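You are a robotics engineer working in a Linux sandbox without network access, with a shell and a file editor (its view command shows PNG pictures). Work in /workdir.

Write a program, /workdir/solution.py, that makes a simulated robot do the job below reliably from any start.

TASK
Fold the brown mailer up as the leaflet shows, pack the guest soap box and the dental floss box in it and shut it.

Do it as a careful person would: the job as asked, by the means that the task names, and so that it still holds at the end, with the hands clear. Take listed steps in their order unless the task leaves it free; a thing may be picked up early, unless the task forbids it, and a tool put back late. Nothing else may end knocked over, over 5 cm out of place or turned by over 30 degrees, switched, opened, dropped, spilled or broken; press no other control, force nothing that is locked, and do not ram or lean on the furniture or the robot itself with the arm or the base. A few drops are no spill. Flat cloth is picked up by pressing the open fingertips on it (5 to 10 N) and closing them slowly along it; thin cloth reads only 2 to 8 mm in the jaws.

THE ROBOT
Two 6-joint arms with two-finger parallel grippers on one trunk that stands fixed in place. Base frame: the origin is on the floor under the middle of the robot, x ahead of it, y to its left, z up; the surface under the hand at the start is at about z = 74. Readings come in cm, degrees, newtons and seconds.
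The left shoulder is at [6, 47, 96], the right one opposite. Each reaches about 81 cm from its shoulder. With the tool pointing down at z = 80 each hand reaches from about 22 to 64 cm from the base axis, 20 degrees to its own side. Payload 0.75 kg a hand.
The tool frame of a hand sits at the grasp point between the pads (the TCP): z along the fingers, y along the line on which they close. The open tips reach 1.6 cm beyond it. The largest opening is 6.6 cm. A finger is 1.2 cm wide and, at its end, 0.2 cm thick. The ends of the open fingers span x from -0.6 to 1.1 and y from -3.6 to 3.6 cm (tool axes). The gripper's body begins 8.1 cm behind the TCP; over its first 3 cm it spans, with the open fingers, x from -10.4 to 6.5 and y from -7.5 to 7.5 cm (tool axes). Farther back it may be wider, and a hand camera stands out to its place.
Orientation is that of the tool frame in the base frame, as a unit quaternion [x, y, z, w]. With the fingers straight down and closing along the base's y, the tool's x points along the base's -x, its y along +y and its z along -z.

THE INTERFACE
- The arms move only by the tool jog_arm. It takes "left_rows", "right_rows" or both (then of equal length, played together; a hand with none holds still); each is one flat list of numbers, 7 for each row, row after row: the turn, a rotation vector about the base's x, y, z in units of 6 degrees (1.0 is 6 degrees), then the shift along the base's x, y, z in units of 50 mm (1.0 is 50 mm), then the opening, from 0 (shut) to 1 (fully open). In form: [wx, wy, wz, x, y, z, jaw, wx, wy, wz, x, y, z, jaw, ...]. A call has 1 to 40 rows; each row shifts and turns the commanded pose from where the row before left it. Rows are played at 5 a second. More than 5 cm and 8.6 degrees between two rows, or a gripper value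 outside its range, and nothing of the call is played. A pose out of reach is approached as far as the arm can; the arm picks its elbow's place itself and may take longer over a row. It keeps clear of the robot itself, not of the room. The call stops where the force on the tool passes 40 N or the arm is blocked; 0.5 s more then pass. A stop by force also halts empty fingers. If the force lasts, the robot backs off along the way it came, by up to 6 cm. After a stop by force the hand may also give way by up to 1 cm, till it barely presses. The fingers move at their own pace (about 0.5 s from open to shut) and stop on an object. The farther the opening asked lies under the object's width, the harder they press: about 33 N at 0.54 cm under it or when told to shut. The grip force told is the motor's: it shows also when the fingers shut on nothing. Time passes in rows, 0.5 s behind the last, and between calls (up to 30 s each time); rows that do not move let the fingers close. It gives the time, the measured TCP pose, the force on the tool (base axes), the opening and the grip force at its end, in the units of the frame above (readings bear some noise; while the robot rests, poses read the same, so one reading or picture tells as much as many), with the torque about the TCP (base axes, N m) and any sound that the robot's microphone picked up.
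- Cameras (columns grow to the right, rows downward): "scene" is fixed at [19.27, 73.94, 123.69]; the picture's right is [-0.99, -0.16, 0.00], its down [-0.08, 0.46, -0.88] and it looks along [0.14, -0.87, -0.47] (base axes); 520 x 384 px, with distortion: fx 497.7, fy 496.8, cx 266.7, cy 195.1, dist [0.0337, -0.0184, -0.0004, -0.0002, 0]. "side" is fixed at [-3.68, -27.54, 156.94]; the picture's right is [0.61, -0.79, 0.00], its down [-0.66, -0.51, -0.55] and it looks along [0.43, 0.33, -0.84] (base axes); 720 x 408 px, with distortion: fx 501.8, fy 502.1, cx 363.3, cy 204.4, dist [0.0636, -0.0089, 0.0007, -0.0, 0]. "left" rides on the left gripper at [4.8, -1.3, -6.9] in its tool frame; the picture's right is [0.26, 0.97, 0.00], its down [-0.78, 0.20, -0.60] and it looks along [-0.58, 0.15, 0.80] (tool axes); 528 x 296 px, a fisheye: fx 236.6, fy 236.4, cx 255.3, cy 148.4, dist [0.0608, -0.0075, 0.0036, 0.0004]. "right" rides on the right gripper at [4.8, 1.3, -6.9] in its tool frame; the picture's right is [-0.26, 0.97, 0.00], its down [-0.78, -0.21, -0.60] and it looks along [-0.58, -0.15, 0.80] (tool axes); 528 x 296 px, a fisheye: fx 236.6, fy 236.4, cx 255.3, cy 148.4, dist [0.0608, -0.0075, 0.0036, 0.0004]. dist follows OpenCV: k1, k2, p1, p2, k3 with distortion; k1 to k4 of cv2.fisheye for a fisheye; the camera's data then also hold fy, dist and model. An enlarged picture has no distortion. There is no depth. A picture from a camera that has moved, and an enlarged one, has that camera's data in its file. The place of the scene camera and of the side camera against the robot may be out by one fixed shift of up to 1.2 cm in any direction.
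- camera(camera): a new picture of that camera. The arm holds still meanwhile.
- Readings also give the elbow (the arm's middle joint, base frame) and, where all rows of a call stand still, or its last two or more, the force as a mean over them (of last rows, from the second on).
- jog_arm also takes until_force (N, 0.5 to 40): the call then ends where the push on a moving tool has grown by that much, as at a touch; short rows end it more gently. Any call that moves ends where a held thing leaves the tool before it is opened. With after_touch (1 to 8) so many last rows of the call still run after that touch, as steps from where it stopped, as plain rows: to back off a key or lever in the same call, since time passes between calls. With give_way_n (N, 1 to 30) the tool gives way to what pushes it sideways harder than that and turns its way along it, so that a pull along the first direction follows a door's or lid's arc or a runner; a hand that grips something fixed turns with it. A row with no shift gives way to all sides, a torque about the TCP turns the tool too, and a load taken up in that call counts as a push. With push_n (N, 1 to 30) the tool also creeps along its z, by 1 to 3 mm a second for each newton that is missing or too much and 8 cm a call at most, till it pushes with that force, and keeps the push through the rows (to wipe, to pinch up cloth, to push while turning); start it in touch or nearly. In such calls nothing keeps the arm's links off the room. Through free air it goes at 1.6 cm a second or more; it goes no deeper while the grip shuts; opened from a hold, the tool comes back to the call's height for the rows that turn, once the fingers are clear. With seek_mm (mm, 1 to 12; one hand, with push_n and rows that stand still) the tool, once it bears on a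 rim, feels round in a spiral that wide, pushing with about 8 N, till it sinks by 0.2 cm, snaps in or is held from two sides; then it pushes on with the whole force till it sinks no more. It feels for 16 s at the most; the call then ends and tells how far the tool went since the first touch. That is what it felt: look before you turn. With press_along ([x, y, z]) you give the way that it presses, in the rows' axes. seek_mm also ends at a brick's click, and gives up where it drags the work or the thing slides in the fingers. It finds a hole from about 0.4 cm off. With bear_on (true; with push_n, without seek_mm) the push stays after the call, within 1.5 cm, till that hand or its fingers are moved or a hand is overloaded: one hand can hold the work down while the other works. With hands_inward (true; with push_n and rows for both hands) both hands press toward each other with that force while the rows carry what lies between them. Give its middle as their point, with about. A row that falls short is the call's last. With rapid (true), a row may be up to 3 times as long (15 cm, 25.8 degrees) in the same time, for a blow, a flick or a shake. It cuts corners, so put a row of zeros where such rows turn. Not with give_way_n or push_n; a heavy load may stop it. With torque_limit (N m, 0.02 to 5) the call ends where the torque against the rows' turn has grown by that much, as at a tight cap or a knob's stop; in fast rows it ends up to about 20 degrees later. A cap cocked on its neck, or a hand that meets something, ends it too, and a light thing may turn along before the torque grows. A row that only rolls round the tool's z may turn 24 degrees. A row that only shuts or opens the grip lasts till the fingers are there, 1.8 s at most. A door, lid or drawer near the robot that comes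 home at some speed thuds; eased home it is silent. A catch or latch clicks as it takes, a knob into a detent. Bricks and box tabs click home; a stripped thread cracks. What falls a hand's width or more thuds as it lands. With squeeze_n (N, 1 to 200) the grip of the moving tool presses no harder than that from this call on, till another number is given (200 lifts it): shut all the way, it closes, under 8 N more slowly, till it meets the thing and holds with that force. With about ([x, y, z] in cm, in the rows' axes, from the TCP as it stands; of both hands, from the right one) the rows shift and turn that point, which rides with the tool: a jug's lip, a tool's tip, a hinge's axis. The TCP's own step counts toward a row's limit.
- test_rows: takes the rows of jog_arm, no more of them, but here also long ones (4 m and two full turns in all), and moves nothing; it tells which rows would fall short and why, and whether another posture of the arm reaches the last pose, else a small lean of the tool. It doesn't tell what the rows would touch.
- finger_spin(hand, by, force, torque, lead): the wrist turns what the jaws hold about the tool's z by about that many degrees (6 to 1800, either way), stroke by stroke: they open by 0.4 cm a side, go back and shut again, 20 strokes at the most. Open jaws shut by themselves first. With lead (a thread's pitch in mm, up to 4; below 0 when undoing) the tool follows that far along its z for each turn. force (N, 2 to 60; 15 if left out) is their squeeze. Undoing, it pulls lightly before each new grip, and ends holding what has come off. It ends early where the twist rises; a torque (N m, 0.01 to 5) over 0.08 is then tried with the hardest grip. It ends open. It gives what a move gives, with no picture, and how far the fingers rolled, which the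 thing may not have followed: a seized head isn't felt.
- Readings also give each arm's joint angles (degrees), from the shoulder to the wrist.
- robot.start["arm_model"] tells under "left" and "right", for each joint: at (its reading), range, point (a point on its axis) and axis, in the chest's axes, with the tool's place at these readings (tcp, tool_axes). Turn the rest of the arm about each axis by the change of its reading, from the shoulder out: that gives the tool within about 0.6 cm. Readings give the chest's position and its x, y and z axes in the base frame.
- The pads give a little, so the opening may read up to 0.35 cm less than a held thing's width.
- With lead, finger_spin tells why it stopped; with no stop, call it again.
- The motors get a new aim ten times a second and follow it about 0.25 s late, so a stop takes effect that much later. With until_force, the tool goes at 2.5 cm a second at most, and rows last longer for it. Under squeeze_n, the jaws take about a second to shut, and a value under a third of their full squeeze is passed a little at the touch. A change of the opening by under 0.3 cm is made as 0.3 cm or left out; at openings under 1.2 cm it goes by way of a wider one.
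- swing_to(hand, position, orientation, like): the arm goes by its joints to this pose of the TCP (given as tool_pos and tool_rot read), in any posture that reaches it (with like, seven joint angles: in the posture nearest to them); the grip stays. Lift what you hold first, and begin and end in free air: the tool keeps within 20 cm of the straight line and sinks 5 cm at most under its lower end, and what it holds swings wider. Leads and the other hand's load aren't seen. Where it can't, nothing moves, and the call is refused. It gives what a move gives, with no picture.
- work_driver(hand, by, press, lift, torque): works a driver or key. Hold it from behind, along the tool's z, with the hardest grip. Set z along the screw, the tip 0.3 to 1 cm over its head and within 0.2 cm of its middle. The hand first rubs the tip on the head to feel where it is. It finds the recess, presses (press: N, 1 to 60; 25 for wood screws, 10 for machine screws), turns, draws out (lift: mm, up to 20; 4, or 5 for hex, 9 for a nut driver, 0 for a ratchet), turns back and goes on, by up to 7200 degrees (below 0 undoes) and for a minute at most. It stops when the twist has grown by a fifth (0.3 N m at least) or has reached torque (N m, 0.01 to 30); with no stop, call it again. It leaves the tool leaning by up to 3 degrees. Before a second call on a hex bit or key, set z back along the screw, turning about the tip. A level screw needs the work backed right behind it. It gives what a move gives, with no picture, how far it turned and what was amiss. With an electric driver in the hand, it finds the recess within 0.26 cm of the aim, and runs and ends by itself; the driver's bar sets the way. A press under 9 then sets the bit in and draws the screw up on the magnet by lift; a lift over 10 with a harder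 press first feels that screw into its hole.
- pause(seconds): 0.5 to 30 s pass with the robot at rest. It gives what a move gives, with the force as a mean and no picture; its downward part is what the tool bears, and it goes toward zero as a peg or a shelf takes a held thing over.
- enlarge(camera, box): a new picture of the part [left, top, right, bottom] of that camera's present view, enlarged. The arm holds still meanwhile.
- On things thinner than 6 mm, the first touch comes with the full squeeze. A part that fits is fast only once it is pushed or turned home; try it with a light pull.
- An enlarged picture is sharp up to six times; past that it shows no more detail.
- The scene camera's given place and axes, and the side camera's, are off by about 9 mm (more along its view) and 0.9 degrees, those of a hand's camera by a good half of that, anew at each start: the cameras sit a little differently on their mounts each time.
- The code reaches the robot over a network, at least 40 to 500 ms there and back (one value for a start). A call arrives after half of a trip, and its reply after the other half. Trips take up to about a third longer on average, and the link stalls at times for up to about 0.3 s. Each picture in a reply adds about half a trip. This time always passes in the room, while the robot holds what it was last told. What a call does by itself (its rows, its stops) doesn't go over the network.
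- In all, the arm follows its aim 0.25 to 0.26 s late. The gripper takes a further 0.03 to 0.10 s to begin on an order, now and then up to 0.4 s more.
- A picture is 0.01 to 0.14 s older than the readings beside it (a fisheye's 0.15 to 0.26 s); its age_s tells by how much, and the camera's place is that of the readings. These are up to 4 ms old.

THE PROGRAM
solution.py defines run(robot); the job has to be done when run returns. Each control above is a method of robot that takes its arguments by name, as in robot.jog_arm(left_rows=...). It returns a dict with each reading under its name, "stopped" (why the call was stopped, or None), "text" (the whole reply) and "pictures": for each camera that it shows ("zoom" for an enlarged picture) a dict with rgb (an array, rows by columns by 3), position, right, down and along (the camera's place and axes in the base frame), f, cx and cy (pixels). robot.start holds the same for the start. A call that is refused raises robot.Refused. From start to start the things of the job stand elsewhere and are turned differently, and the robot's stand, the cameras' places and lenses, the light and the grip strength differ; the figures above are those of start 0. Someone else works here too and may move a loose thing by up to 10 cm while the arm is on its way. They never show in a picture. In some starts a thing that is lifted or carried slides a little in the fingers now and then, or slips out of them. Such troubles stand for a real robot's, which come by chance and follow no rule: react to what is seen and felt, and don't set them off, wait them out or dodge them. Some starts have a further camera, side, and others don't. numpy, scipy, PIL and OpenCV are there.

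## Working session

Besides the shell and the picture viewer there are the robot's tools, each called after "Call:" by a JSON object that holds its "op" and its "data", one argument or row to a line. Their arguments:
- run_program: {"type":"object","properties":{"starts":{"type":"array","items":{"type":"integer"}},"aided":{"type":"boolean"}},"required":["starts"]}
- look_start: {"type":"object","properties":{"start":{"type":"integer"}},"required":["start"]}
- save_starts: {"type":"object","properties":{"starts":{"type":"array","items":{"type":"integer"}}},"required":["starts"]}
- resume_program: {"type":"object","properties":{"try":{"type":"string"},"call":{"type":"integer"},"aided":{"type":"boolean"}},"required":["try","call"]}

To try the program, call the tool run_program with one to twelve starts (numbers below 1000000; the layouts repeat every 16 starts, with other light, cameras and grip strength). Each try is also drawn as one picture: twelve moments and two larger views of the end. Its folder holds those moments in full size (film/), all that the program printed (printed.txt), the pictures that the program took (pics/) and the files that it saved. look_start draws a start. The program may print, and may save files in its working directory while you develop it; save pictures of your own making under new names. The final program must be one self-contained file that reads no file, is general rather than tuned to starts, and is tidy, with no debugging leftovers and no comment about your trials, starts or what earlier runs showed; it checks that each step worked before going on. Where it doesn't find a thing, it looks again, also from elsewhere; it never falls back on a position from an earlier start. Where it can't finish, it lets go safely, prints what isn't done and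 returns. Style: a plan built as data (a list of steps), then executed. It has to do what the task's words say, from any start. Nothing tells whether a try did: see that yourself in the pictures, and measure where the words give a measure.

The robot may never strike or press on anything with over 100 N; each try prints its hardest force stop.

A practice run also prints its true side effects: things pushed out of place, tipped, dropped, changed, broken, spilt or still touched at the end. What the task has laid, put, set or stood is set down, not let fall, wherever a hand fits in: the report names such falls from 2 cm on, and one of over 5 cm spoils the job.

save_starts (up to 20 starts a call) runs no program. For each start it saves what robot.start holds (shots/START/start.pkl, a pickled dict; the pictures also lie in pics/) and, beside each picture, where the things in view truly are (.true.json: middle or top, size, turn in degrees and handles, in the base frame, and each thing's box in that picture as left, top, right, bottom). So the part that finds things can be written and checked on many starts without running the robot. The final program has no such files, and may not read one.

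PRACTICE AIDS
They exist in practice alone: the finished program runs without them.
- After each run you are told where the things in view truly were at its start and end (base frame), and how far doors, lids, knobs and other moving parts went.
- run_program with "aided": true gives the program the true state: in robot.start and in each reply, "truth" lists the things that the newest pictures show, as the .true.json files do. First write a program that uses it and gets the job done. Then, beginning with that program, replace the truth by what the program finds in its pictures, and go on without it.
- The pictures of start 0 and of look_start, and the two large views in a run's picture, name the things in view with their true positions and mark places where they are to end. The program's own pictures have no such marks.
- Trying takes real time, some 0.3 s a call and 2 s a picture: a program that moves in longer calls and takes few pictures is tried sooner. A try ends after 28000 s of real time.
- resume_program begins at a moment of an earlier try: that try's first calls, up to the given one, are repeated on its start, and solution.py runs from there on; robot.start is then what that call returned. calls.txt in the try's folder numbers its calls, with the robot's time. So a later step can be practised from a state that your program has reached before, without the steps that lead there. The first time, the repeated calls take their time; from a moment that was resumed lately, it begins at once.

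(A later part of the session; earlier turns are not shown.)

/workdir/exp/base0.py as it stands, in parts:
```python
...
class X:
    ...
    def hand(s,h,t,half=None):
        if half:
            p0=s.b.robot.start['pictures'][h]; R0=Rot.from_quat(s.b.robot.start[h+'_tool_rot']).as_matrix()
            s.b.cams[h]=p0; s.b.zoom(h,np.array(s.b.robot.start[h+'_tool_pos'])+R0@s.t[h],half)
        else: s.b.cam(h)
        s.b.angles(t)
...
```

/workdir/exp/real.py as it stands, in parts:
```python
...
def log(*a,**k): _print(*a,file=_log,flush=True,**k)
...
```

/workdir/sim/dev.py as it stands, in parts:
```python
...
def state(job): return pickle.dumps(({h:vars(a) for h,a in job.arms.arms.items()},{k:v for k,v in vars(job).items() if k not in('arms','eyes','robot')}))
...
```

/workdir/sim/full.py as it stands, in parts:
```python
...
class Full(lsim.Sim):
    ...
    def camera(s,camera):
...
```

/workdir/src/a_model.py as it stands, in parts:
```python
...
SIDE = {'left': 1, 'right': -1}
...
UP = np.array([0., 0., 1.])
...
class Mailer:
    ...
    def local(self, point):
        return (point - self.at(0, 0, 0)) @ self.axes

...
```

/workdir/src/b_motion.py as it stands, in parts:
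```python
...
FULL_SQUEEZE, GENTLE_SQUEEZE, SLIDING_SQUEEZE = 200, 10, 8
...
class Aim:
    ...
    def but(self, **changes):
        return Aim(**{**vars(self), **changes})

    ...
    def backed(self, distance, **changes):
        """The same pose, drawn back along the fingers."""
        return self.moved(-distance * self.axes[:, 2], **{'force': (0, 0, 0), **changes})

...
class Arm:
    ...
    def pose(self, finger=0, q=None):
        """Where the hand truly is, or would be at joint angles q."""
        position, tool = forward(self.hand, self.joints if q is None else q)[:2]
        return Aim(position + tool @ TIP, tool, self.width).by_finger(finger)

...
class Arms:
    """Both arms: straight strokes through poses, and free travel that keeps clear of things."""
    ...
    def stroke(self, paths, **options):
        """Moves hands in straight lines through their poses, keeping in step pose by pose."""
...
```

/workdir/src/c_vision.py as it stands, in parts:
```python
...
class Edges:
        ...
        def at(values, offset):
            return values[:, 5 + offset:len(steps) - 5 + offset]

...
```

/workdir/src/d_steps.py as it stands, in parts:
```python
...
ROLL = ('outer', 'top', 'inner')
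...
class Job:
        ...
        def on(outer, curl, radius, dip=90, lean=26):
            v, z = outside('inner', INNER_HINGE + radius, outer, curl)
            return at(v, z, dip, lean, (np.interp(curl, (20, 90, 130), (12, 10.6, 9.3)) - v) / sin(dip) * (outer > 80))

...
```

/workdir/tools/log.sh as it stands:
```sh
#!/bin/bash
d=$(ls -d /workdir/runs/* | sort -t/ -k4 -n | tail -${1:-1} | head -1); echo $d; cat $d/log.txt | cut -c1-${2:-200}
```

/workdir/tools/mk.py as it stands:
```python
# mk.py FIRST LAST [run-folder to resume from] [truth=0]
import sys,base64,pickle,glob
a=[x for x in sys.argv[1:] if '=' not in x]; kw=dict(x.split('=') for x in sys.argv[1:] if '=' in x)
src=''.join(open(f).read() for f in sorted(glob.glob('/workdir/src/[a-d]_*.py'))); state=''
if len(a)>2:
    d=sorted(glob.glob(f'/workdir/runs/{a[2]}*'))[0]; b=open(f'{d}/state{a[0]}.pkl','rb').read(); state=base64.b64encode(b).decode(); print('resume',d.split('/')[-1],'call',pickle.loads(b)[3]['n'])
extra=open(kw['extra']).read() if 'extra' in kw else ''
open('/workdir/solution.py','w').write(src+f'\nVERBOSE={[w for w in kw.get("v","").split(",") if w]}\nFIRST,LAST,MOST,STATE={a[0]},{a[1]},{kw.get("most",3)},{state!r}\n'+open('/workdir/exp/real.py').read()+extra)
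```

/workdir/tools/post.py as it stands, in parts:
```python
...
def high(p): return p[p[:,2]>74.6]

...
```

```bash
cd /workdir && export OMP_NUM_THREADS=1 && cat tools/sides.py; python3 tools/sides.py 073_start8 | head -8;  python3 tools/sides.py 073_start3 | head -12; cat > exp/x_rep.py <<'EOF'

_stroke=Arms.stroke
def _rep_stroke(A,paths,**k):
    spy=A.robot
    (hand,path),=list(paths.items())[:1]
    parts=[path] if len(paths)>1 or len(path)<10 else [path[:-7]]+[[p] for p in path[-7:]]
    for part in parts:
        _stroke(A,{**paths,hand:part},**k); a=A[hand]; spy.camera(camera=hand); t=spy.true
        log(hand[0],'tip',t.local(a.pose(-SIDE[hand]).point),'F',a.force.round(),'w',a.width,*[round(t[hand+' '+n],1) for n in ROLL+('front ear','back ear')],'walls',round(t['front']),round(t['back']),t.state[:3],spy.things['brown mailer']['tilt']); spy.fresh=set()
Arms.stroke=_rep_stroke
EOF
python3 tools/mk.py 23 23 073_start8 most=1 extra=exp/x_rep.py
```

```text
import pickle,numpy as np,sys,glob
exec(open('/workdir/src/a_model.py').read())
for run in sys.argv[1:]:
    R=pickle.load(open(glob.glob(f'/workdir/runs/{run}*/views.pkl')[0],'rb')); last=None
    for r in R:
        t=r['things']; v=[t.get(f'{s} {n}',{}).get('now') for s in('left','right') for n in('outer wall','wall top','inner wall')]+[t.get(n,{}).get('now') for n in('front wall','back wall')]+[t['brown mailer']['tilt']]
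        if v!=last and max(x or 0 for x in v[:6])>20: print(r['n'],r['call'],v)
        last=v
20 337 [41.3, 1.4, 9.7, 3.7, 0.9, 7.6, 86.0, 86.8, 0]
21 351 [89.6, 81.4, 97.8, 3.6, 0.9, 7.6, 87.7, 88.4, 1]
22 360 [89.6, 81.4, 97.8, 3.6, 0.9, 7.6, 89.0, 88.5, 0]
22 370 [89.6, 81.4, 97.8, 79.7, 1.4, 8.0, 89.2, 88.6, 0]
23 385 [89.6, 81.4, 97.8, 89.6, 50.3, 105.1, 90.0, 88.7, 0]
24 397 [89.6, 81.4, 97.8, 89.6, 80.2, 99.0, 90.1, 89.3, 0]
27 469 [90.4, 94.1, 85.2, 89.6, 80.2, 99.0, 90.1, 89.4, 0]
27 480 [90.4, 94.1, 85.1, 89.6, 80.2, 99.0, 90.1, 89.3, 0]
27 450 [42.6, 1.4, 6.4, 5.0, 1.0, 1.1, 87.4, 85.3, 0]
28 466 [50.3, 50.7, 45.7, 5.0, 1.0, 1.1, 86.9, 85.0, 0]
29 482 [89.7, 70.0, 107.2, 5.0, 1.0, 1.1, 86.8, 84.8, 0]
30 495 [89.6, 80.5, 98.7, 5.0, 0.9, 1.1, 87.6, 88.4, 1]
31 506 [89.6, 80.5, 98.7, 5.0, 0.9, 1.0, 90.2, 88.5, 0]
31 517 [89.6, 80.5, 98.7, 43.6, 1.4, 1.4, 89.9, 88.5, 0]
32 535 [89.6, 80.5, 98.7, 49.3, 51.8, 50.2, 90.7, 88.7, 0]
33 548 [89.6, 80.5, 98.7, 89.6, 80.5, 98.7, 90.6, 89.3, 0]
34 553 [89.6, 82.4, 96.8, 89.6, 80.5, 98.7, 90.6, 89.4, 0]
36 619 [90.5, 94.2, 86.0, 89.6, 80.5, 98.7, 90.6, 89.4, 0]
36 631 [90.4, 94.3, 86.0, 89.6, 80.5, 98.7, 90.6, 89.4, 0]
37 641 [90.4, 94.3, 86.0, 89.6, 80.5, 98.7, 90.6, 89.3, 0]
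resume 073_start8 call 370
```

```bash
cd /workdir && grep -A8 "^#22 " runs/073_start8/log.txt | cut -c1-170;  grep -A12 "^#28 " runs/073_start3/log.txt | cut -c1-170; grep -A4 "^#33 " runs/073_start8/log.txt | cut -c1-170
```

```text
#22 [21] roll left side in t642 c351 M 41.1 -0.2 0.8 | back=89 lfe=77 lo=89 lt=90 li=90 rw=3 
      err M 0.1 0.1 -0.5 | lbe=-9 lfe=-12 lt=9 li=-8 share 0.62
      err M 0.1 0.0 -0.4 | lbe=-9 lfe=-12 lt=9 li=-8 share 0.69
#23 [22] raise right side t682 c370 M 41.0 -0.1 1.6 | front=89 ro=42 
      err M 0.1 0.0 -0.4 | lbe=-9 lfe=-12 lt=9 li=-8 rfe=-7 share 0.70
#24 [23] roll right side in t716 c385 M 41.0 -0.1 1.6 | rbe=79 rfe=80 ro=55 rt=46 ri=64 UNDONE
   TXT call 391 heard: click
      err M 0.1 0.1 0.1 | lt=8 li=-9 rt=9 ri=-10 share 0.73
#25 [23] roll right side in t747 c397 M 41.1 0.2 2.1 | lbe=89 lfe=89 rbe=89 rfe=89 ro=89 rt=89 ri=89 
#28 [20] raise left side t839 c450 M 43.4 -2.0 0.5 | lbe=83 lo=41 lt=4 
      err M 0.7 -0.4 -0.7 | lfe=-13 lt=-7 li=16 rfe=7 share 0.60
#29 [21] roll left side in t877 c466 M 43.4 -2.0 0.3 | lbe=71 lfe=73 lo=63 lt=44 li=61 UNDONE
      err M 0.7 -0.5 -1.3 | lfe=-15 lt=20 li=-17 rfe=7 share 0.65
#30 [21] roll left side in t915 c482 M 43.6 -2.4 -1.3 | lo=85 lt=90 li=90 UNDONE
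   TXT call 489 heard: click
      err M 0.6 -0.5 -0.7 | lfe=-14 lt=10 li=-9 rfe=7 share 0.57
#31 [21] roll left side in t941 c495 M 43.6 -2.5 -1.7 | front=87 
      err M 0.9 -0.5 -1.5 | lbe=-17 lfe=-14 lt=10 li=-9 rfe=8 share 0.49
      err M 0.8 -0.6 -1.1 | lbe=-17 lfe=-14 lt=10 li=-9 share 0.55
#32 [22] raise right side t987 c517 M 43.5 -2.5 -1.1 | ro=45 ri=-1 
      err M 0.9 -0.4 -1.5 | lbe=-17 lfe=-14 lt=10 li=-9 rt=-7 ri=12 share 0.51
#33 [23] roll right side in t1027 c535 M 43.5 -2.4 -1.5 | back=89 rbe=78 ro=59 rt=45 ri=62 UNDONE
#33 [31] lower lid t1018 c544 M 41.1 0.5 3.8 | lid=38 
#34 [32] tuck flap in t1048 c557 M 41.1 0.5 3.9 | tuck=75 rw=93 UNDONE
#35 [32] tuck flap in t1076 c567 M 41.1 0.5 4.0 | lid=85 tuck=93 
#36 [33] press lid shut t1096 c576 M 41.0 0.3 3.7 | lid=91 
LEFT []
```

Call:
{"op": "resume_program", "data": {
  "try": "073_start8",
  "call": 370,
  "aided": true
}}

```text
start 8: the program ran to its end; ended at 717 s after 32 calls; force stops 0; side effects: order box front is still touched; picture: runs/074_start8/film.png
truly, at the start (base frame, cm): brown mailer middle [33.1, 7.1, 74.1], turned -77.0 degrees; guest soap box middle [53.9, 39.0, 74.9], turned 57.0 degrees; brown mailer inside top [33.4, 7.2, 74.3], turned -77.0 degrees; dental floss box middle [34.6, -19.8, 74.8], turned -174.0 degrees; brown mailer right outer wall middle [35.8, -4.3, 74.1], turned to -0.0 degrees (shut 90.0, open 0.0); brown mailer right wall top middle [36.5, -7.4, 74.1], turned to -0.0 degrees (shut 90.0, open 0.0); brown mailer right inner wall middle [37.3, -10.5, 74.1], turned to -0.0 degrees (shut 90.0, open 0.0); brown mailer right front ear middle [27.9, -5.1, 74.1], turned to -0.0 degrees (shut 90.0, open 0.0); brown mailer right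 back ear middle [43.2, -1.5, 74.1], turned to 0.0 degrees (shut 90.0, open 0.0); brown mailer front wall middle [25.3, 5.3, 74.1], turned to 0.0 degrees (shut 90.0, open 0.0); brown mailer back wall middle [40.9, 9.0, 74.1], turned to -0.0 degrees (shut 90.0, open 0.0); brown mailer left inner wall middle [28.9, 24.8, 74.1], turned to -0.0 degrees (shut 90.0, open 0.0); brown mailer left back ear middle [38.3, 19.4, 74.1], turned to 0.0 degrees (shut 90.0, open 0.0); brown mailer left wall top middle [29.6, 21.7, 74.1], turned to -0.0 degrees (shut 90.0, open 0.0); brown mailer right lid wing middle [50.9, 1.3, 74.1], turned to 0.0 degrees (shut 90.0, open 0.0); brown mailer left outer wall middle [30.3, 18.6, 74.1], turned to -0.0 degrees (shut 90.0, open 0.0)
truly, at the end (base frame, cm): brown mailer middle [40.9, -0.1, 74.1], turned -88.0 degrees; guest soap box middle [53.9, 39.0, 74.9], turned 57.0 degrees; brown mailer inside top [41.3, -0.1, 74.3], turned -88.0 degrees; dental floss box middle [35.0, -34.0, 74.8], turned 167.0 degrees; brown mailer front wall middle [35.8, -0.3, 77.0], turned to 89.8 degrees (shut 90.0, open 0.0); brown mailer left front ear middle [37.8, 8.3, 76.9], turned to 89.4 degrees (shut 90.0, open 0.0); brown mailer left inner wall middle [40.7, 8.0, 77.2], turned to 97.8 degrees (shut 90.0, open 0.0); brown mailer left wall top middle [40.7, 8.4, 80.0], turned to 81.4 degrees (shut 90.0, open 0.0); brown mailer left outer wall middle [40.7, 8.7, 77.1], turned to 89.6 degrees (shut 90.0, open 0.0); brown mailer left back ear middle [43.6, 8.5, 76.9], turned to 89.4 degrees (shut 90.0, open 0.0); brown mailer back wall middle [46.1, 0.0, 77.1], turned to 89.3 degrees (shut 90.0, open 0.0); brown mailer lid middle [46.2, 0.0, 84.9],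 turned to -0.4 degrees (shut 90.0, open 0.0); brown mailer right front ear middle [38.2, -8.7, 76.9], turned to 89.4 degrees (shut 90.0, open 0.0); brown mailer right inner wall middle [41.1, -8.2, 77.2], turned to 96.2 degrees (shut 90.0, open 0.0); brown mailer right wall top middle [41.2, -8.6, 80.0], turned to 83.1 degrees (shut 90.0, open 0.0); brown mailer left lid wing middle [46.0, 9.8, 85.0], turned to 0.2 degrees (shut 90.0, open 0.0)
truly, parts that move: brown mailer right outer wall turns from 90 (shut) to 0 (open) degrees: -0 at the start, -0 to 90.4 on the way, 89.5 at the end; brown mailer right wall top turns from 90 (shut) to 0 (open) degrees: -0 at the start, -0 to 99.2 on the way, 83.1 at the end; brown mailer right inner wall turns from 90 (shut) to 0 (open) degrees: -0 at the start, -0 to 110 on the way, 96.2 at the end; brown mailer right front ear turns from 90 (shut) to 0 (open) degrees: -0 at the start, -38 to 146.7 on the way, 89.4 at the end; brown mailer right back ear turns from 90 (shut) to 0 (open) degrees: 0 at the start, -37.7 to 148.8 on the way, 89.4 at the end; brown mailer front wall turns from 90 (shut) to 0 (open) degrees: 0 at the start, 0 to 150.7 on the way, 89.8 at the end; brown mailer back wall turns from 90 (shut) to 0 (open) degrees: -0 at the start, -0 to 89.3 on the way, 89.3 at the end; brown mailer left inner wall turns from 90 (shut) to 0 (open) degrees: -0 at the start, -0 to 98.6 on the way, 97.8 at the end
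```

```bash
cd /workdir && tools/log.sh 1 200
```

```text
/workdir/runs/074_start8
r tip [ -0.93 -18.6    3.95] F [-6. -3.  3.] w 0.0 41.2 1.4 8.0 86.1 86.2 walls 89 89 [40.9 -0.1  2. ] 0
r tip [-0.6  -5.67  7.25] F [2. 2. 6.] w 5.46 90.4 55.9 21.6 90.0 90.0 walls 89 89 [40.9 -0.1  2. ] 0
r tip [-0.63 -5.66  6.07] F [-4. -7.  4.] w 4.65 88.6 79.8 19.9 89.3 89.3 walls 89 89 [40.9 -0.1  2. ] 0
r tip [-0.8  -5.26  4.66] F [-3. -6.  3.] w 3.97 90.0 98.8 20.2 89.5 89.5 walls 89 89 [40.9 -0.1  2. ] 0
r tip [-0.73 -5.29  3.33] F [-3. -7.  5.] w 3.97 90.0 99.2 38.1 89.5 89.5 walls 89 89 [40.9 -0.1  2. ] 0
r tip [-0.72 -5.58  2.67] F [-5. -6.  3.] w 3.56 90.0 99.1 46.9 89.5 89.5 walls 89 89 [40.9 -0.1  2. ] 0
r tip [-0.9  -6.42  2.36] F [ 6. 12. -4.] w 2.57 90.0 98.9 60.0 89.5 89.5 walls 89 89 [40.9 -0.1  2. ] 0
r tip [-0.94 -7.9   2.38] F [5. 8. 0.] w 0.84 90.0 70.1 110.0 89.5 89.5 walls 90 89 [41.  -0.1  2. ] 0
r tip [-0.94 -7.91  2.38] F [ 4.  8. -0.] w 0.84 90.0 70.2 109.9 89.5 89.5 walls 90 89 [41.  -0.1  2. ] 0
r tip [-0.88 -6.9   3.91] F [ 2.  1. -5.] w 2.14 89.7 70.2 107.0 89.5 89.5 walls 90 89 [41.  -0.1  2. ] 0
   TXT call 393 heard: click
r tip [-0.97 -7.87  2.93] F [-6. -5. 21.] w 0.9 90.3 83.4 97.1 89.8 89.8 walls 90 89 [40.9 -0.1  2. ] 0
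r tip [-3.32 -7.15  7.38] F [ 5.  8. -4.] w 2.23 89.5 83.1 96.2 89.4 89.4 walls 90 89 [40.9 -0.1  2. ] 0
r tip [ -0.99 -12.37  10.75] F [ 6.  7. -3.] w 0.0 89.5 83.1 96.2 89.4 89.4 walls 90 89 [40.9 -0.1  2. ] 0
      err M 0.1 0.1 -0.4 | lt=8 li=-9 ri=-7 share 0.75
#24 [23] roll right side in t717 c402 M 41.0 -0.0 1.6 | front=90 back=88 lbe=89 lfe=89 lo=89 lt=89 li=89 rbe=89 rfe=89 ro=89 rt=89 ri=89 
```

```bash
cd /workdir && export OMP_NUM_THREADS=1 && sed -i 's/len(path)<10/len(path)<99/' exp/x_rep.py && python3 tools/mk.py 28 21 073_start3 most=1 extra=exp/x_rep.py
```

```text
resume 073_start3 call 450
```

Call:
{"op": "resume_program", "data": {
  "try": "073_start3",
  "call": 450,
  "aided": true
}}

```text
start 3: the program ran to its end; ended at 880 s after 29 calls; force stops 2, the hardest at 41 N; side effects: order box front is still touched; picture: runs/075_start3/film.png
truly, at the start (base frame, cm): brown mailer middle [43.6, 0.8, 74.1], turned -157.0 degrees; guest soap box middle [67.2, 34.4, 74.9], turned 73.0 degrees; brown mailer inside top [43.8, 0.5, 74.3], turned -157.0 degrees; dental floss box middle [26.8, -20.0, 74.8], turned -71.0 degrees; brown mailer right back ear middle [36.8, -10.6, 74.1], turned to 0.0 degrees (shut 90.0, open 0.0); brown mailer right wall top middle [29.8, -5.0, 74.1], turned to -0.0 degrees (shut 90.0, open 0.0); brown mailer right outer wall middle [32.8, -3.7, 74.1], turned to -0.0 degrees (shut 90.0, open 0.0); brown mailer right inner wall middle [26.9, -6.2, 74.1], turned to -0.0 degrees (shut 90.0, open 0.0); brown mailer right lid wing middle [40.8, -17.7, 74.1], turned to 0.0 degrees (shut 90.0, open 0.0); brown mailer back wall middle [46.8, -6.6, 74.1], turned to -0.0 degrees (shut 90.0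, open 0.0); brown mailer right front ear middle [30.7, 3.9, 74.1], turned to -0.0 degrees (shut 90.0, open 0.0); brown mailer lid middle [49.8, -13.9, 74.1], turned to -0.0 degrees (shut 90.0, open 0.0); brown mailer front wall middle [40.5, 8.2, 74.1], turned to 0.0 degrees (shut 90.0, open 0.0); brown mailer left front ear middle [50.4, 12.3, 74.1], turned to -0.0 degrees (shut 90.0, open 0.0); brown mailer tuck flap middle [52.8, -20.8, 74.1], turned to -0.0 degrees (shut 90.0, open 0.0); brown mailer left back ear middle [56.6, -2.3, 74.1], turned to 0.0 degrees (shut 90.0, open 0.0)
truly, at the end (base frame, cm): brown mailer middle [42.7, -1.6, 74.1], turned -89.0 degrees; guest soap box middle [56.1, 31.6, 74.9], turned 68.0 degrees; brown mailer inside top [43.1, -1.6, 74.3], turned -89.0 degrees; dental floss box middle [34.8, -36.5, 74.8], turned -103.0 degrees; brown mailer front wall middle [37.4, -1.7, 77.0], turned to 87.0 degrees (shut 90.0, open 0.0); brown mailer right front ear middle [39.8, -10.6, 77.0], turned to 80.3 degrees (shut 90.0, open 0.0); brown mailer right back ear middle [46.0, -10.3, 77.1], turned to 85.2 degrees (shut 90.0, open 0.0); brown mailer right outer wall middle [42.9, -13.4, 74.4], turned to 5.0 degrees (shut 90.0, open 0.0); brown mailer back wall middle [48.1, -1.6, 77.1], turned to 85.6 degrees (shut 90.0, open 0.0); brown mailer left front ear middle [39.5, 6.8, 77.0], turned to 89.5 degrees (shut 90.0, open 0.0); brown mailer left inner wall middle [42.6, 6.4, 77.4], turned to 107.4 degrees (shut 90.0, open 0.0); brown mailer left wall top middle [42.6, 6.9, 80.1], turned to 69.9 degrees (shut 90.0, open 0.0); brown mailer right wall top middle [42.9, -16.6, 74.7], turned to 1.0 degrees (shut 90.0, open 0.0); brown mailer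 left lid wing middle [48.6, 8.2, 84.9], turned to 1.2 degrees (shut 90.0, open 0.0); brown mailer lid middle [48.7, -1.6, 84.9], turned to -0.6 degrees (shut 90.0, open 0.0); brown mailer left outer wall middle [42.6, 7.2, 77.1], turned to 89.7 degrees (shut 90.0, open 0.0)
truly, parts that move: brown mailer right back ear turns from 90 (shut) to 0 (open) degrees: 0 at the start, -34.1 to 144.7 on the way, 85.2 at the end; brown mailer right wall top turns from 90 (shut) to 0 (open) degrees: -0 at the start, -0 to 1.1 on the way, 1 at the end; brown mailer right outer wall turns from 90 (shut) to 0 (open) degrees: -0 at the start, -0 to 7.4 on the way, 5 at the end; brown mailer right inner wall turns from 90 (shut) to 0 (open) degrees: -0 at the start, -0 to 1.1 on the way, 1.1 at the end; brown mailer right lid wing turns from 90 (shut) to 0 (open) degrees: 0 at the start, -19.1 to 0.1 on the way, -7.7 at the end; brown mailer back wall turns from 90 (shut) to 0 (open) degrees: -0 at the start, -0 to 86.4 on the way, 85.6 at the end; brown mailer right front ear turns from 90 (shut) to 0 (open) degrees: -0 at the start, -37.1 to 149.7 on the way, 80.3 at the end; brown mailer lid turns from 90 (shut) to 0 (open) degrees: -0 at the start, -0.8 to 0.4 on the way, -0.6 at the end
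```

```bash
cd /workdir && tools/log.sh 1 200
```

```text
/workdir/runs/075_start3
l tip [ 0.08 18.29  4.  ] F [-6.  3.  3.] w 0.0 42.6 1.4 6.4 85.8 87.6 walls 87 85 [42.6 -1.6  1. ] 0
l tip [ 0.16 18.26  3.89] F [-6.  3.  2.] w 0.0 42.6 1.4 6.4 85.8 87.6 walls 87 85 [42.6 -1.6  1. ] 0
l tip [-0.06  7.06  2.55] F [ 2. -5.  2.] w 1.52 89.0 77.6 92.4 89.4 89.3 walls 88 86 [42.7 -1.6  1. ] 0
l tip [-0.5   6.47  3.47] F [ 2. -2.  0.] w 2.24 88.1 77.3 80.2 89.2 89.2 walls 87 86 [42.7 -1.6  1. ] 0
l tip [-0.35  7.07  2.57] F [-0.  2. 14.] w 1.58 89.0 78.0 91.7 89.3 89.3 walls 87 86 [42.7 -1.6  1. ] 0
l tip [-2.84  6.92  7.2 ] F [ 5. -9. -6.] w 2.18 89.8 69.7 108.8 89.5 89.5 walls 87 86 [42.7 -1.7  1. ] 0
l tip [-0.46  7.96  7.31] F [-4.  7.  1.] w 0.4 89.8 69.7 108.7 89.5 89.5 walls 87 86 [42.7 -1.7  1. ] 0
l tip [-0.2   7.75  7.39] F [-5.  7.  3.] w 0.4 89.8 69.7 108.6 89.5 89.5 walls 87 86 [42.7 -1.7  1. ] 0
l tip [-0.13  7.69  7.29] F [-5.  8.  1.] w 0.4 89.8 69.7 108.5 89.5 89.5 walls 87 86 [42.7 -1.7  1. ] 0
l tip [-0.02  7.72  6.94] F [ 0. -1. -5.] w 0.4 89.8 69.9 108.1 89.5 89.5 walls 87 86 [42.7 -1.7  1. ] 0
l tip [ 0.06 11.66 10.88] F [ 6. -8. -3.] w 0.0 89.8 69.9 107.9 89.5 89.5 walls 87 86 [42.7 -1.7  1. ] 0
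      err M 0.7 -0.5 -1.0 | lfe=-11 lt=20 li=-17 rfe=7 share 0.64
#29 [21] roll left side in t880 c479 M 43.4 -2.1 0.0 | front=85 back=84 lbe=78 lfe=78 lo=88 lt=90 li=90 rbe=85 rfe=88 rw=-8 ro=6 UNDONE
```

```bash
cd /workdir && export OMP_NUM_THREADS=1 && sed -n '/^if __name__/,$p' sim/dev.py | cut -c1-220; for mu in 1.0 1.6; do timeout 280 python3 sim/dev.py 21 21 "init=back=85,front=86,be=87,fe=86,o=(43,5),x=41" seeds=4 mu_f=$mu 2>&1 | tail -8 | cut -c1-200; done
```

```text
if __name__=='__main__':
    kw={k:eval('dict(%s)'%v if k=='init' else v) for k,v in(x.split('=',1) for x in sys.argv[3:])}; fk={k:kw.pop(k) for k in('t','half','at','cols','W','H') if k in kw}; n=kw.pop('film',0); views=np.reshape(kw.pop('view'
    a,b=int(sys.argv[1]),int(sys.argv[2])
    if seeds:
        from multiprocessing import Pool
        def one(sd):
            sim,job=go(a,b,seed=sd,save=False,quiet=True,**kw); bad=[k for k,v in sim.events.items() if 'STOP' in k or 'LIMIT' in k[2] or (not any('finger' in x for x in k) and v[1]>3)]
            return ('maxT %d '%max(np.degrees(f[2][sim.ha][CREASES.index('tuck')]) for f in sim.film) if b>=32 else '')+'%d k%.2f f%.2f c%.2f t%.2f '%(sd,*[sim.P[k] for k in('k','mu_f','mu_c','mu_t')])+(short(sim.truth()
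        for r in Pool(2).imap(one,range(1,seeds+1)): print(r)
    else:
        sim,job=go(a,b,save=kw.pop('save','seed' not in kw),**kw)
        if tr: trace(sim,['right','left'][tr[0]],*tr[1:])
        if n: film(sim,n,views,**fk)
1 k1.51 f1.00 c0.60 t0.54 M 42.2 -1.2 -1 | front=87 back=88 lbe=88 lfe=83 lo=5 rbe=86 rfe=86 ro=5 
2 k1.36 f1.00 c0.83 t0.35 M 41.7 -0.1 3 | front=87 back=85 lbe=87 lfe=88 lo=5 rbe=87 rfe=84 ro=5 
3 k1.25 f1.00 c0.83 t0.46 M 40.5 -0.4 2 | front=87 back=85 lbe=88 lfe=89 lo=5 rbe=83 rfe=85 ro=5 
4 k1.77 f1.00 c0.89 t0.35 M 41.1 0.0 -2 | front=87 back=86 lbe=89 lfe=84 lo=5 rbe=88 rfe=85 ro=5 
1 k1.51 f1.60 c0.60 t0.54 M 42.2 -1.2 -1 | front=87 back=88 lbe=88 lfe=83 lo=5 rbe=86 rfe=86 ro=5 
2 k1.36 f1.60 c0.83 t0.35 M 41.6 0.0 3 | front=87 back=86 lbe=87 lfe=88 lo=4 rbe=87 rfe=84 ro=5 
3 k1.25 f1.60 c0.83 t0.46 M 40.4 -0.3 2 | front=87 back=85 lbe=88 lfe=88 lo=5 rbe=83 rfe=85 ro=5 
4 k1.77 f1.60 c0.89 t0.35 M 41.1 0.0 -2 | front=87 back=86 lbe=89 lfe=84 lo=5 rbe=88 rfe=85 ro=5 
```

```bash
cd /workdir && export OMP_NUM_THREADS=1 && sed -n '/^def go/,/^def /p' sim/dev.py | cut -c1-250; grep -n "init" sim/lsim.py | cut -c1-250 | head
```

```text
def go(a,b,seed=0,noise=1,save=True,quiet=False,layout=-1,init=None,**kw):
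    sim=Sim(layout,seed,noise,**kw); job=Job(sim)
    if init: setup(sim,init); job.survey()
    elif a>0: z=pickle.load(open(f'/workdir/sim/snap{a}.pkl','rb')); sim.load(z[0]); restore(job,z[1])
    for i in range(a,b+1):
        st=PLAN[i]; sim.tag='%d'%i; n0=len(sim.film)
        try: st.act[0](job,*st.act[1:]); job.seen=False; i<b and job.look()
        except Failed as e: print('FAILED',i,repr(e)); b=-1
        if not quiet:
            print(i,st.words,'t=%.0f'%sim.d.time,short(sim.truth()),*([sim.item(n) for n in('soap','floss') if n in st.words]))
            if len(sim.film)>n0:
                T=np.degrees([f[2][sim.ha] for f in sim.film[n0:]]); print('     max',short(np.r_[0,0,0,T.max(0)*(T.max(0)>T[-1]+8)])[13:],end=' |')
            print('    ','; '.join('%s/%s %.0fN@%.0f'%(k[1],k[2],v[1],v[0]) for k,v in sim.events.items() if k[0]==sim.tag).replace('left','L').replace('right','R').replace('_finger','f'))
        if b<0: break
        if save: pickle.dump((sim.save(),state(job)),open(f'/workdir/sim/snap{i+1}.pkl','wb'))
    return sim,job
def film(sim,n,views,t=None,half=17,at=(0,0,6),cols=6,W=230,H=200):
12:    def __init__(s,layout=-1,seed=0,noise=1.0,**kw):
27:            ct=f'contype="{2 if sg>0 else 4}" conaffinity="{5 if sg>0 else 3}" priority="2"'; c2=ct+' friction="0.6"'
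54:        world=f'<geom name="table" type="plane" pos="0 0 0.74" size="2 2 .1" friction="{P["mu_t"]}" priority="1"/>'+geom(corners((20,85),(-60,60),(72,74)),(105,135,105),'contype="0" conaffinity="0"')
55:        world+='<body name="platform">'+geom(corners((-10,17.5),(-60,60),(60,84)),(90,90,90),'contype="0" conaffinity="6"')+'</body><body name="leaflet">'+geom([(lx+a+(z-74)*0.45,y,z) for a in(0,.5) for y in(-21,21) for z in(74,101)],(230,230,220)
```

```bash
cd /workdir && export OMP_NUM_THREADS=1 && sed -n '/^def setup/,/^def /p' sim/dev.py | cut -c1-300; cat > /tmp/r.sh <<'EOF'
for mu in ${MUS:-1.0 1.6}; do timeout 280 python3 sim/dev.py 20 21 "init=back=86,front=86,be=87,fe=86,o=(7,5),i=(5,5),x=41" seeds=${N:-6} mu_f=$mu 2>&1 | tail -8 | sed 's/rbe.*ro=[0-9]*//' | cut -c1-200; done
EOF
bash /tmp/r.sh
```

```text
def setup(sim,init):
    init=dict(init); a=sim.m.joint('m').qposadr[0]; N=sim.rng.normal(0,1,3)*sim.noise
    x,y,h=init.pop('x',39.5)+N[0]*.7,init.pop('y',0)+N[1]*.7,np.radians(init.pop('h',0)+N[2]*2); sim.d.qpos[a:a+7]=(x/100,y/100,.7401,np.cos(h/2),0,0,np.sin(h/2))
    for n,v in init.items():
        for nn in([n] if n in AB else ['l'+n,'r'+n]):
            j=sim.m.joint(AB[nn]).qposadr[0]; q,r=v if isinstance(v,tuple) else [v+sim.rng.normal(0,1.5)*sim.noise]*2; sim.d.qpos[j]=np.radians(q); sim.m.qpos_spring[j]=np.radians(r)
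    sim.wait(0.5); sim.film=[]
def go(a,b,seed=0,noise=1,save=True,quiet=False,layout=-1,init=None,**kw):
1 k1.51 f1.00 c0.60 t0.54 M 41.3 2.7 0 | front=89 back=89 lbe=94 lfe=91 lo=75 lt=48 li=134  ri=5 21/left_hand/tuck
2 k1.36 f1.00 c0.83 t0.35 M 41.6 -0.1 4 | front=87 back=87 lbe=90 lfe=90 lo=90 lt=90 li=90  ri=5 
3 k1.25 f1.00 c0.83 t0.46 M 40.4 -0.6 2 | front=87 back=86 lbe=90 lfe=90 lo=90 lt=90 li=90  ri=5 
4 k1.77 f1.00 c0.89 t0.35 M 41.0 -0.1 -2 | front=87 back=87 lbe=90 lfe=90 lo=90 lt=90 li=90  ri=5 
5 k1.68 f1.00 c0.73 t0.39 M 40.1 -0.2 0 | front=86 back=85 lbe=90 lfe=90 lo=90 lt=90 li=90  ri=5 
6 k1.52 f1.00 c0.68 t0.41 M 41.9 -0.1 1 | front=87 back=86 lbe=90 lfe=90 lo=90 lt=90 li=90  ri=5 
1 k1.51 f1.60 c0.60 t0.54 M 41.1 3.2 1 | front=88 back=89 lbe=94 lfe=91 lo=75 lt=49 li=133  ri=5 21/left_hand/tuck
2 k1.36 f1.60 c0.83 t0.35 M 41.5 -0.0 4 | front=87 back=86 lbe=90 lfe=90 lo=90 lt=90 li=90  ri=5 
3 k1.25 f1.60 c0.83 t0.46 M 40.3 -0.5 2 | front=87 back=86 lbe=90 lfe=90 lo=90 lt=90 li=90  ri=5 
4 k1.77 f1.60 c0.89 t0.35 M 41.0 -0.1 -2 | front=87 back=87 lbe=89 lfe=89 lo=89 lt=83 li=89  ri=5 
5 k1.68 f1.60 c0.73 t0.39 M 40.1 -0.1 0 | front=86 back=85 lbe=90 lfe=90 lo=90 lt=90 li=90  ri=5 
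6 k1.52 f1.60 c0.68 t0.41 M 42.0 -0.1 1 | front=87 back=86 lbe=90 lfe=90 lo=90 lt=90 li=90  ri=5 
```

```bash
cd /workdir && export OMP_NUM_THREADS=1 && tools/e <<'EOF'
sub(D,"on(90, 142, 4.4, 86), on(90, 152, 4.6)]","on(90, 142, 4.4, 88), at(5.8, 1.8, 95, opening=3.8)]")
sub(D,"pinch = at(8.5, 1.7, finger=0, rows=4)","pinch = at(8.5, 2, finger=0, rows=6)")
sub(D,"[on(90, 165, 4.3), pinch, pinch]","[at(6.2, 1.6, 99, opening=3.6, rows=3), pinch, pinch.but(rows=2)]")
sub(D,'''        arm.squeeze = SLIDING_SQUEEZE
        self.arms.stroke({hand: 2 * [at(8.5, 3.7)] + 2 * [at(8.5, 2, force=-6 * UP, rows=4)]})
        arm.squeeze = FULL_SQUEEZE
        self.arms.stroke({hand: [at(8, 2.2, opening=2.2), at(8, 2.2, opening=2.2).backed(5.8)]})
''','''        low, free = at(8.5, 2, force=-5 * UP, rows=4), at(8, 2.2, opening=2.2)
        for arm.squeeze, path in [(8, 2 * [at(8.5, 3.7)] + [low, low]), (4, [low]),
                                  (FULL_SQUEEZE, [free, free.but(rows=2), free.backed(5.8)])]:
            self.arms.stroke({hand: path})
''')
sub(B,'FULL_SQUEEZE, GENTLE_SQUEEZE, SLIDING_SQUEEZE = 200, 10, 8','FULL_SQUEEZE, GENTLE_SQUEEZE = 200, 10')
EOF
python3 tools/margins.py 21; MUS=1.6 bash /tmp/r.sh; python3 tools/mk.py 28 21 073_start3 most=1 extra=exp/x_rep.py
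```

```text
1 k1.51 f1.60 c0.60 t0.54 M 41.8 -1.1 -1 | front=87 back=89 lbe=90 lfe=90 lo=90 lt=90 li=90  ri=5 21/left_hand/tuck
2 k1.36 f1.60 c0.83 t0.35 M 41.6 -0.1 4 | front=87 back=87 lbe=90 lfe=89 lo=89 lt=77 li=99  ri=5 
3 k1.25 f1.60 c0.83 t0.46 M 40.3 -0.4 2 | front=87 back=86 lbe=90 lfe=90 lo=90 lt=90 li=90  ri=5 
4 k1.77 f1.60 c0.89 t0.35 M 41.1 -0.1 -2 | front=87 back=87 lbe=90 lfe=90 lo=90 lt=90 li=90  ri=5 
5 k1.68 f1.60 c0.73 t0.39 M 40.2 -0.2 0 | front=86 back=85 lbe=90 lfe=90 lo=90 lt=90 li=90  ri=5 
6 k1.52 f1.60 c0.68 t0.41 M 42.0 -0.2 0 | front=87 back=86 lbe=90 lfe=90 lo=90 lt=90 li=90  ri=5 
resume 073_start3 call 450
```

Call:
{"op": "resume_program", "data": {
  "try": "073_start3",
  "call": 450,
  "aided": true
}}

```text
start 3: the program ran to its end; ended at 882 s after 29 calls; force stops 0; side effects: order box front is still touched; picture: runs/076_start3/film.png
truly, at the start (base frame, cm): brown mailer middle [43.6, 0.8, 74.1], turned -157.0 degrees; guest soap box middle [67.2, 34.4, 74.9], turned 73.0 degrees; brown mailer inside top [43.8, 0.5, 74.3], turned -157.0 degrees; dental floss box middle [26.8, -20.0, 74.8], turned -71.0 degrees; brown mailer right back ear middle [36.8, -10.6, 74.1], turned to 0.0 degrees (shut 90.0, open 0.0); brown mailer right wall top middle [29.8, -5.0, 74.1], turned to -0.0 degrees (shut 90.0, open 0.0); brown mailer right outer wall middle [32.8, -3.7, 74.1], turned to -0.0 degrees (shut 90.0, open 0.0); brown mailer right inner wall middle [26.9, -6.2, 74.1], turned to -0.0 degrees (shut 90.0, open 0.0); brown mailer right lid wing middle [40.8, -17.7, 74.1], turned to 0.0 degrees (shut 90.0, open 0.0); brown mailer back wall middle [46.8, -6.6, 74.1], turned to -0.0 degrees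 (shut 90.0, open 0.0); brown mailer right front ear middle [30.7, 3.9, 74.1], turned to -0.0 degrees (shut 90.0, open 0.0); brown mailer lid middle [49.8, -13.9, 74.1], turned to -0.0 degrees (shut 90.0, open 0.0); brown mailer front wall middle [40.5, 8.2, 74.1], turned to 0.0 degrees (shut 90.0, open 0.0); brown mailer left front ear middle [50.4, 12.3, 74.1], turned to -0.0 degrees (shut 90.0, open 0.0); brown mailer tuck flap middle [52.8, -20.8, 74.1], turned to -0.0 degrees (shut 90.0, open 0.0); brown mailer left back ear middle [56.6, -2.3, 74.1], turned to 0.0 degrees (shut 90.0, open 0.0)
truly, at the end (base frame, cm): brown mailer middle [42.7, -1.6, 74.1], turned -89.0 degrees; guest soap box middle [56.1, 31.6, 74.9], turned 68.0 degrees; brown mailer inside top [43.1, -1.6, 74.3], turned -89.0 degrees; dental floss box middle [34.8, -36.5, 74.8], turned -103.0 degrees; brown mailer front wall middle [37.4, -1.7, 77.0], turned to 86.9 degrees (shut 90.0, open 0.0); brown mailer right front ear middle [39.8, -10.5, 77.0], turned to 80.3 degrees (shut 90.0, open 0.0); brown mailer right back ear middle [46.0, -10.2, 77.1], turned to 85.2 degrees (shut 90.0, open 0.0); brown mailer right outer wall middle [42.9, -13.3, 74.4], turned to 5.0 degrees (shut 90.0, open 0.0); brown mailer back wall middle [48.1, -1.5, 77.1], turned to 85.8 degrees (shut 90.0, open 0.0); brown mailer left front ear middle [39.5, 6.8, 77.0], turned to 89.4 degrees (shut 90.0, open 0.0); brown mailer left inner wall middle [42.5, 6.4, 77.4], turned to 106.8 degrees (shut 90.0, open 0.0); brown mailer left wall top middle [42.5, 6.9, 80.1], turned to 70.0 degrees (shut 90.0, open 0.0); brown mailer right wall top middle [43.0, -16.6, 74.7], turned to 1.0 degrees (shut 90.0, open 0.0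); brown mailer left lid wing middle [48.5, 8.3, 84.9], turned to 1.2 degrees (shut 90.0, open 0.0); brown mailer lid middle [48.7, -1.5, 84.9], turned to -0.6 degrees (shut 90.0, open 0.0); brown mailer left outer wall middle [42.5, 7.2, 77.1], turned to 89.7 degrees (shut 90.0, open 0.0)
truly, parts that move: brown mailer right back ear turns from 90 (shut) to 0 (open) degrees: 0 at the start, 0 to 85.2 on the way, 85.2 at the end; brown mailer right wall top turns from 90 (shut) to 0 (open) degrees: -0 at the start, -0 to 1 on the way, 1 at the end; brown mailer right outer wall turns from 90 (shut) to 0 (open) degrees: -0 at the start, -0 to 5 on the way, 5 at the end; brown mailer right inner wall turns from 90 (shut) to 0 (open) degrees: -0 at the start, -0 to -0 on the way, -0 at the end; brown mailer right lid wing turns from 90 (shut) to 0 (open) degrees: 0 at the start, -7.7 to 0 on the way, -7.7 at the end; brown mailer back wall turns from 90 (shut) to 0 (open) degrees: -0 at the start, -0 to 85.9 on the way, 85.8 at the end; brown mailer right front ear turns from 90 (shut) to 0 (open) degrees: -0 at the start, -0 to 80.3 on the way, 80.3 at the end; brown mailer lid turns from 90 (shut) to 0 (open) degrees: -0 at the start, -0.6 to -0 on the way, -0.6 at the end
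```

```bash
cd /workdir && tools/log.sh 1 200
```

```text
/workdir/runs/076_start3
l tip [ 0.1  18.34  3.97] F [-5.  3.  4.] w 0.0 42.6 1.4 6.4 85.8 87.6 walls 87 85 [42.6 -1.6  1. ] 0
l tip [ 0.15 18.26  3.9 ] F [-6.  3.  4.] w 0.0 42.6 1.4 6.4 85.8 87.6 walls 87 85 [42.6 -1.6  1. ] 0
l tip [-0.07  7.78  2.34] F [ 6. -9. -0.] w 0.86 90.0 69.1 110.9 89.5 89.5 walls 87 86 [42.7 -1.7  1. ] 0
l tip [-0.15  6.67  3.7 ] F [ 3. -3. -5.] w 2.18 89.5 70.3 105.1 89.4 89.4 walls 87 86 [42.7 -1.7  1. ] 0
l tip [-0.18  7.46  2.46] F [-1.  1. 13.] w 1.16 89.6 70.8 104.9 89.4 89.4 walls 87 86 [42.7 -1.6  1. ] 0
l tip [-0.41  7.61  1.89] F [-2.  2.  6.] w 1.02 89.8 70.3 108.4 89.5 89.5 walls 87 86 [42.7 -1.6  1. ] 0
l tip [-2.71  6.84  7.13] F [  5. -10.  -5.] w 2.15 89.8 69.6 108.8 89.5 89.5 walls 87 86 [42.7 -1.6  1. ] 0
l tip [-0.23  7.87  7.41] F [-4.  6.  0.] w 0.26 89.8 69.6 108.7 89.5 89.5 walls 87 86 [42.7 -1.6  1. ] 0
l tip [-0.12  7.75  7.38] F [-5.  9.  2.] w 0.26 89.8 69.6 108.6 89.5 89.5 walls 87 86 [42.7 -1.6  1. ] 0
l tip [-0.21  7.88  6.95] F [ 1. -1. -6.] w 0.26 89.7 70.2 107.3 89.4 89.4 walls 87 86 [42.7 -1.6  1. ] 0
l tip [-0.06 11.71 10.72] F [ 6. -8. -2.] w 0.0 89.7 70.0 107.3 89.4 89.4 walls 87 86 [42.7 -1.6  1. ] 0
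      err M 0.7 -0.4 -0.6 | lfe=-12 lt=20 li=-17 rfe=7 share 0.63
#29 [21] roll left side in t881 c479 M 43.4 -2.0 0.4 | front=85 back=85 lbe=78 lfe=77 lo=88 lt=90 li=90 rbe=85 rfe=88 rw=-8 ro=6 UNDONE
```

```bash
cd /workdir && export OMP_NUM_THREADS=1 && tools/e <<'EOF'
sub(D,'''        self.arms.stroke({hand: [at(8, z, opening=2.2) for z in (2, 3.7)]})
        low, free = at(8.5, 2, force=-5 * UP, rows=4), at(8, 2.2, opening=2.2)
        for arm.squeeze, path in [(8, 2 * [at(8.5, 3.7)] + [low, low]), (4, [low]),
                                  (FULL_SQUEEZE, [free, free.but(rows=2), free.backed(5.8)])]:
            self.arms.stroke({hand: path})
''','''        high, low, free = at(8.5, 3.8, rows=5), at(8.5, 2, force=-5 * UP, rows=4), at(8.2, 2.2, opening=2)
        for squeeze, path in [(FULL_SQUEEZE, [free, at(8.35, 3.6, 98, opening=2), high, high.but(rows=2)]),
                              (9, [high.but(rows=1), low, low]), (5, [low]),
                              (FULL_SQUEEZE, [free, free.but(rows=2), free.backed(5.8)])]:
            arm.squeeze = squeeze
            self.arms.stroke({hand: path})
''')
EOF
python3 tools/mk.py 28 23 073_start3 most=2 extra=exp/x_rep.py
```

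```text
resume 073_start3 call 450
```

Call:
{"op": "resume_program", "data": {
  "try": "073_start3",
  "call": 450,
  "aided": true
}}

```text
start 3: the program ran to its end; ended at 961 s after 75 calls; force stops 0; side effects: order box front is still touched; picture: runs/077_start3/film.png
truly, at the start (base frame, cm): brown mailer middle [43.6, 0.8, 74.1], turned -157.0 degrees; guest soap box middle [67.2, 34.4, 74.9], turned 73.0 degrees; brown mailer inside top [43.8, 0.5, 74.3], turned -157.0 degrees; dental floss box middle [26.8, -20.0, 74.8], turned -71.0 degrees; brown mailer right back ear middle [36.8, -10.6, 74.1], turned to 0.0 degrees (shut 90.0, open 0.0); brown mailer right wall top middle [29.8, -5.0, 74.1], turned to -0.0 degrees (shut 90.0, open 0.0); brown mailer right outer wall middle [32.8, -3.7, 74.1], turned to -0.0 degrees (shut 90.0, open 0.0); brown mailer right inner wall middle [26.9, -6.2, 74.1], turned to -0.0 degrees (shut 90.0, open 0.0); brown mailer right lid wing middle [40.8, -17.7, 74.1], turned to 0.0 degrees (shut 90.0, open 0.0); brown mailer back wall middle [46.8, -6.6, 74.1], turned to -0.0 degrees (shut 90.0, open 0.0); brown mailer right front ear middle [30.7, 3.9, 74.1], turned to -0.0 degrees (shut 90.0, open 0.0); brown mailer lid middle [49.8, -13.9, 74.1], turned to -0.0 degrees (shut 90.0, open 0.0); brown mailer front wall middle [40.5, 8.2, 74.1], turned to 0.0 degrees (shut 90.0, open 0.0); brown mailer left front ear middle [50.4, 12.3, 74.1], turned to -0.0 degrees (shut 90.0, open 0.0); brown mailer tuck flap middle [52.8, -20.8, 74.1], turned to -0.0 degrees (shut 90.0, open 0.0); brown mailer left back ear middle [56.6, -2.3, 74.1], turned to 0.0 degrees (shut 90.0, open 0.0)
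truly, at the end (base frame, cm): brown mailer middle [42.7, -1.6, 74.1], turned -89.0 degrees; guest soap box middle [56.1, 31.6, 74.9], turned 68.0 degrees; brown mailer inside top [43.1, -1.6, 74.3], turned -89.0 degrees; dental floss box middle [34.8, -36.5, 74.8], turned -103.0 degrees; brown mailer front wall middle [37.5, -1.7, 77.0], turned to 90.1 degrees (shut 90.0, open 0.0); brown mailer left front ear middle [39.6, 6.8, 76.9], turned to 89.5 degrees (shut 90.0, open 0.0); brown mailer left inner wall middle [42.5, 6.5, 77.2], turned to 98.9 degrees (shut 90.0, open 0.0); brown mailer left wall top middle [42.5, 6.9, 80.0], turned to 80.3 degrees (shut 90.0, open 0.0); brown mailer left outer wall middle [42.5, 7.2, 77.1], turned to 89.6 degrees (shut 90.0, open 0.0); brown mailer left back ear middle [45.4, 7.0, 76.9], turned to 89.4 degrees (shut 90.0, open 0.0); brown mailer back wall middle [47.8, -1.5, 77.1], turned to 89.4 degrees (shut 90.0, open 0.0); brown mailer lid middle [48.0, -1.5, 84.9], turned to -0.6 degrees (shut 90.0, open 0.0); brown mailer right front ear middle [39.9, -10.2, 76.9], turned to 89.4 degrees (shut 90.0, open 0.0); brown mailer right inner wall middle [42.8, -9.8, 77.2], turned to 97.6 degrees (shut 90.0, open 0.0); brown mailer left lid wing middle [47.7, 8.3, 85.0], turned to 1.1 degrees (shut 90.0, open 0.0); brown mailer right wall top middle [42.8, -10.1, 80.0], turned to 81.6 degrees (shut 90.0, open 0.0)
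truly, parts that move: brown mailer right back ear turns from 90 (shut) to 0 (open) degrees: 0 at the start, 0 to 89.6 on the way, 89.4 at the end; brown mailer right wall top turns from 90 (shut) to 0 (open) degrees: -0 at the start, -0 to 82 on the way, 81.6 at the end; brown mailer right outer wall turns from 90 (shut) to 0 (open) degrees: -0 at the start, -0 to 90 on the way, 89.6 at the end; brown mailer right inner wall turns from 90 (shut) to 0 (open) degrees: -0 at the start, -0 to 110.3 on the way, 97.6 at the end; brown mailer right lid wing turns from 90 (shut) to 0 (open) degrees: 0 at the start, -7.7 to 0 on the way, -7.6 at the end; brown mailer back wall turns from 90 (shut) to 0 (open) degrees: -0 at the start, -0 to 89.4 on the way, 89.4 at the end; brown mailer right front ear turns from 90 (shut) to 0 (open) degrees: -0 at the start, -0 to 89.6 on the way, 89.4 at the end; brown mailer lid turns from 90 (shut) to 0 (open) degrees: -0 at the start, -0.6 to -0 on the way, -0.6 at the end
```

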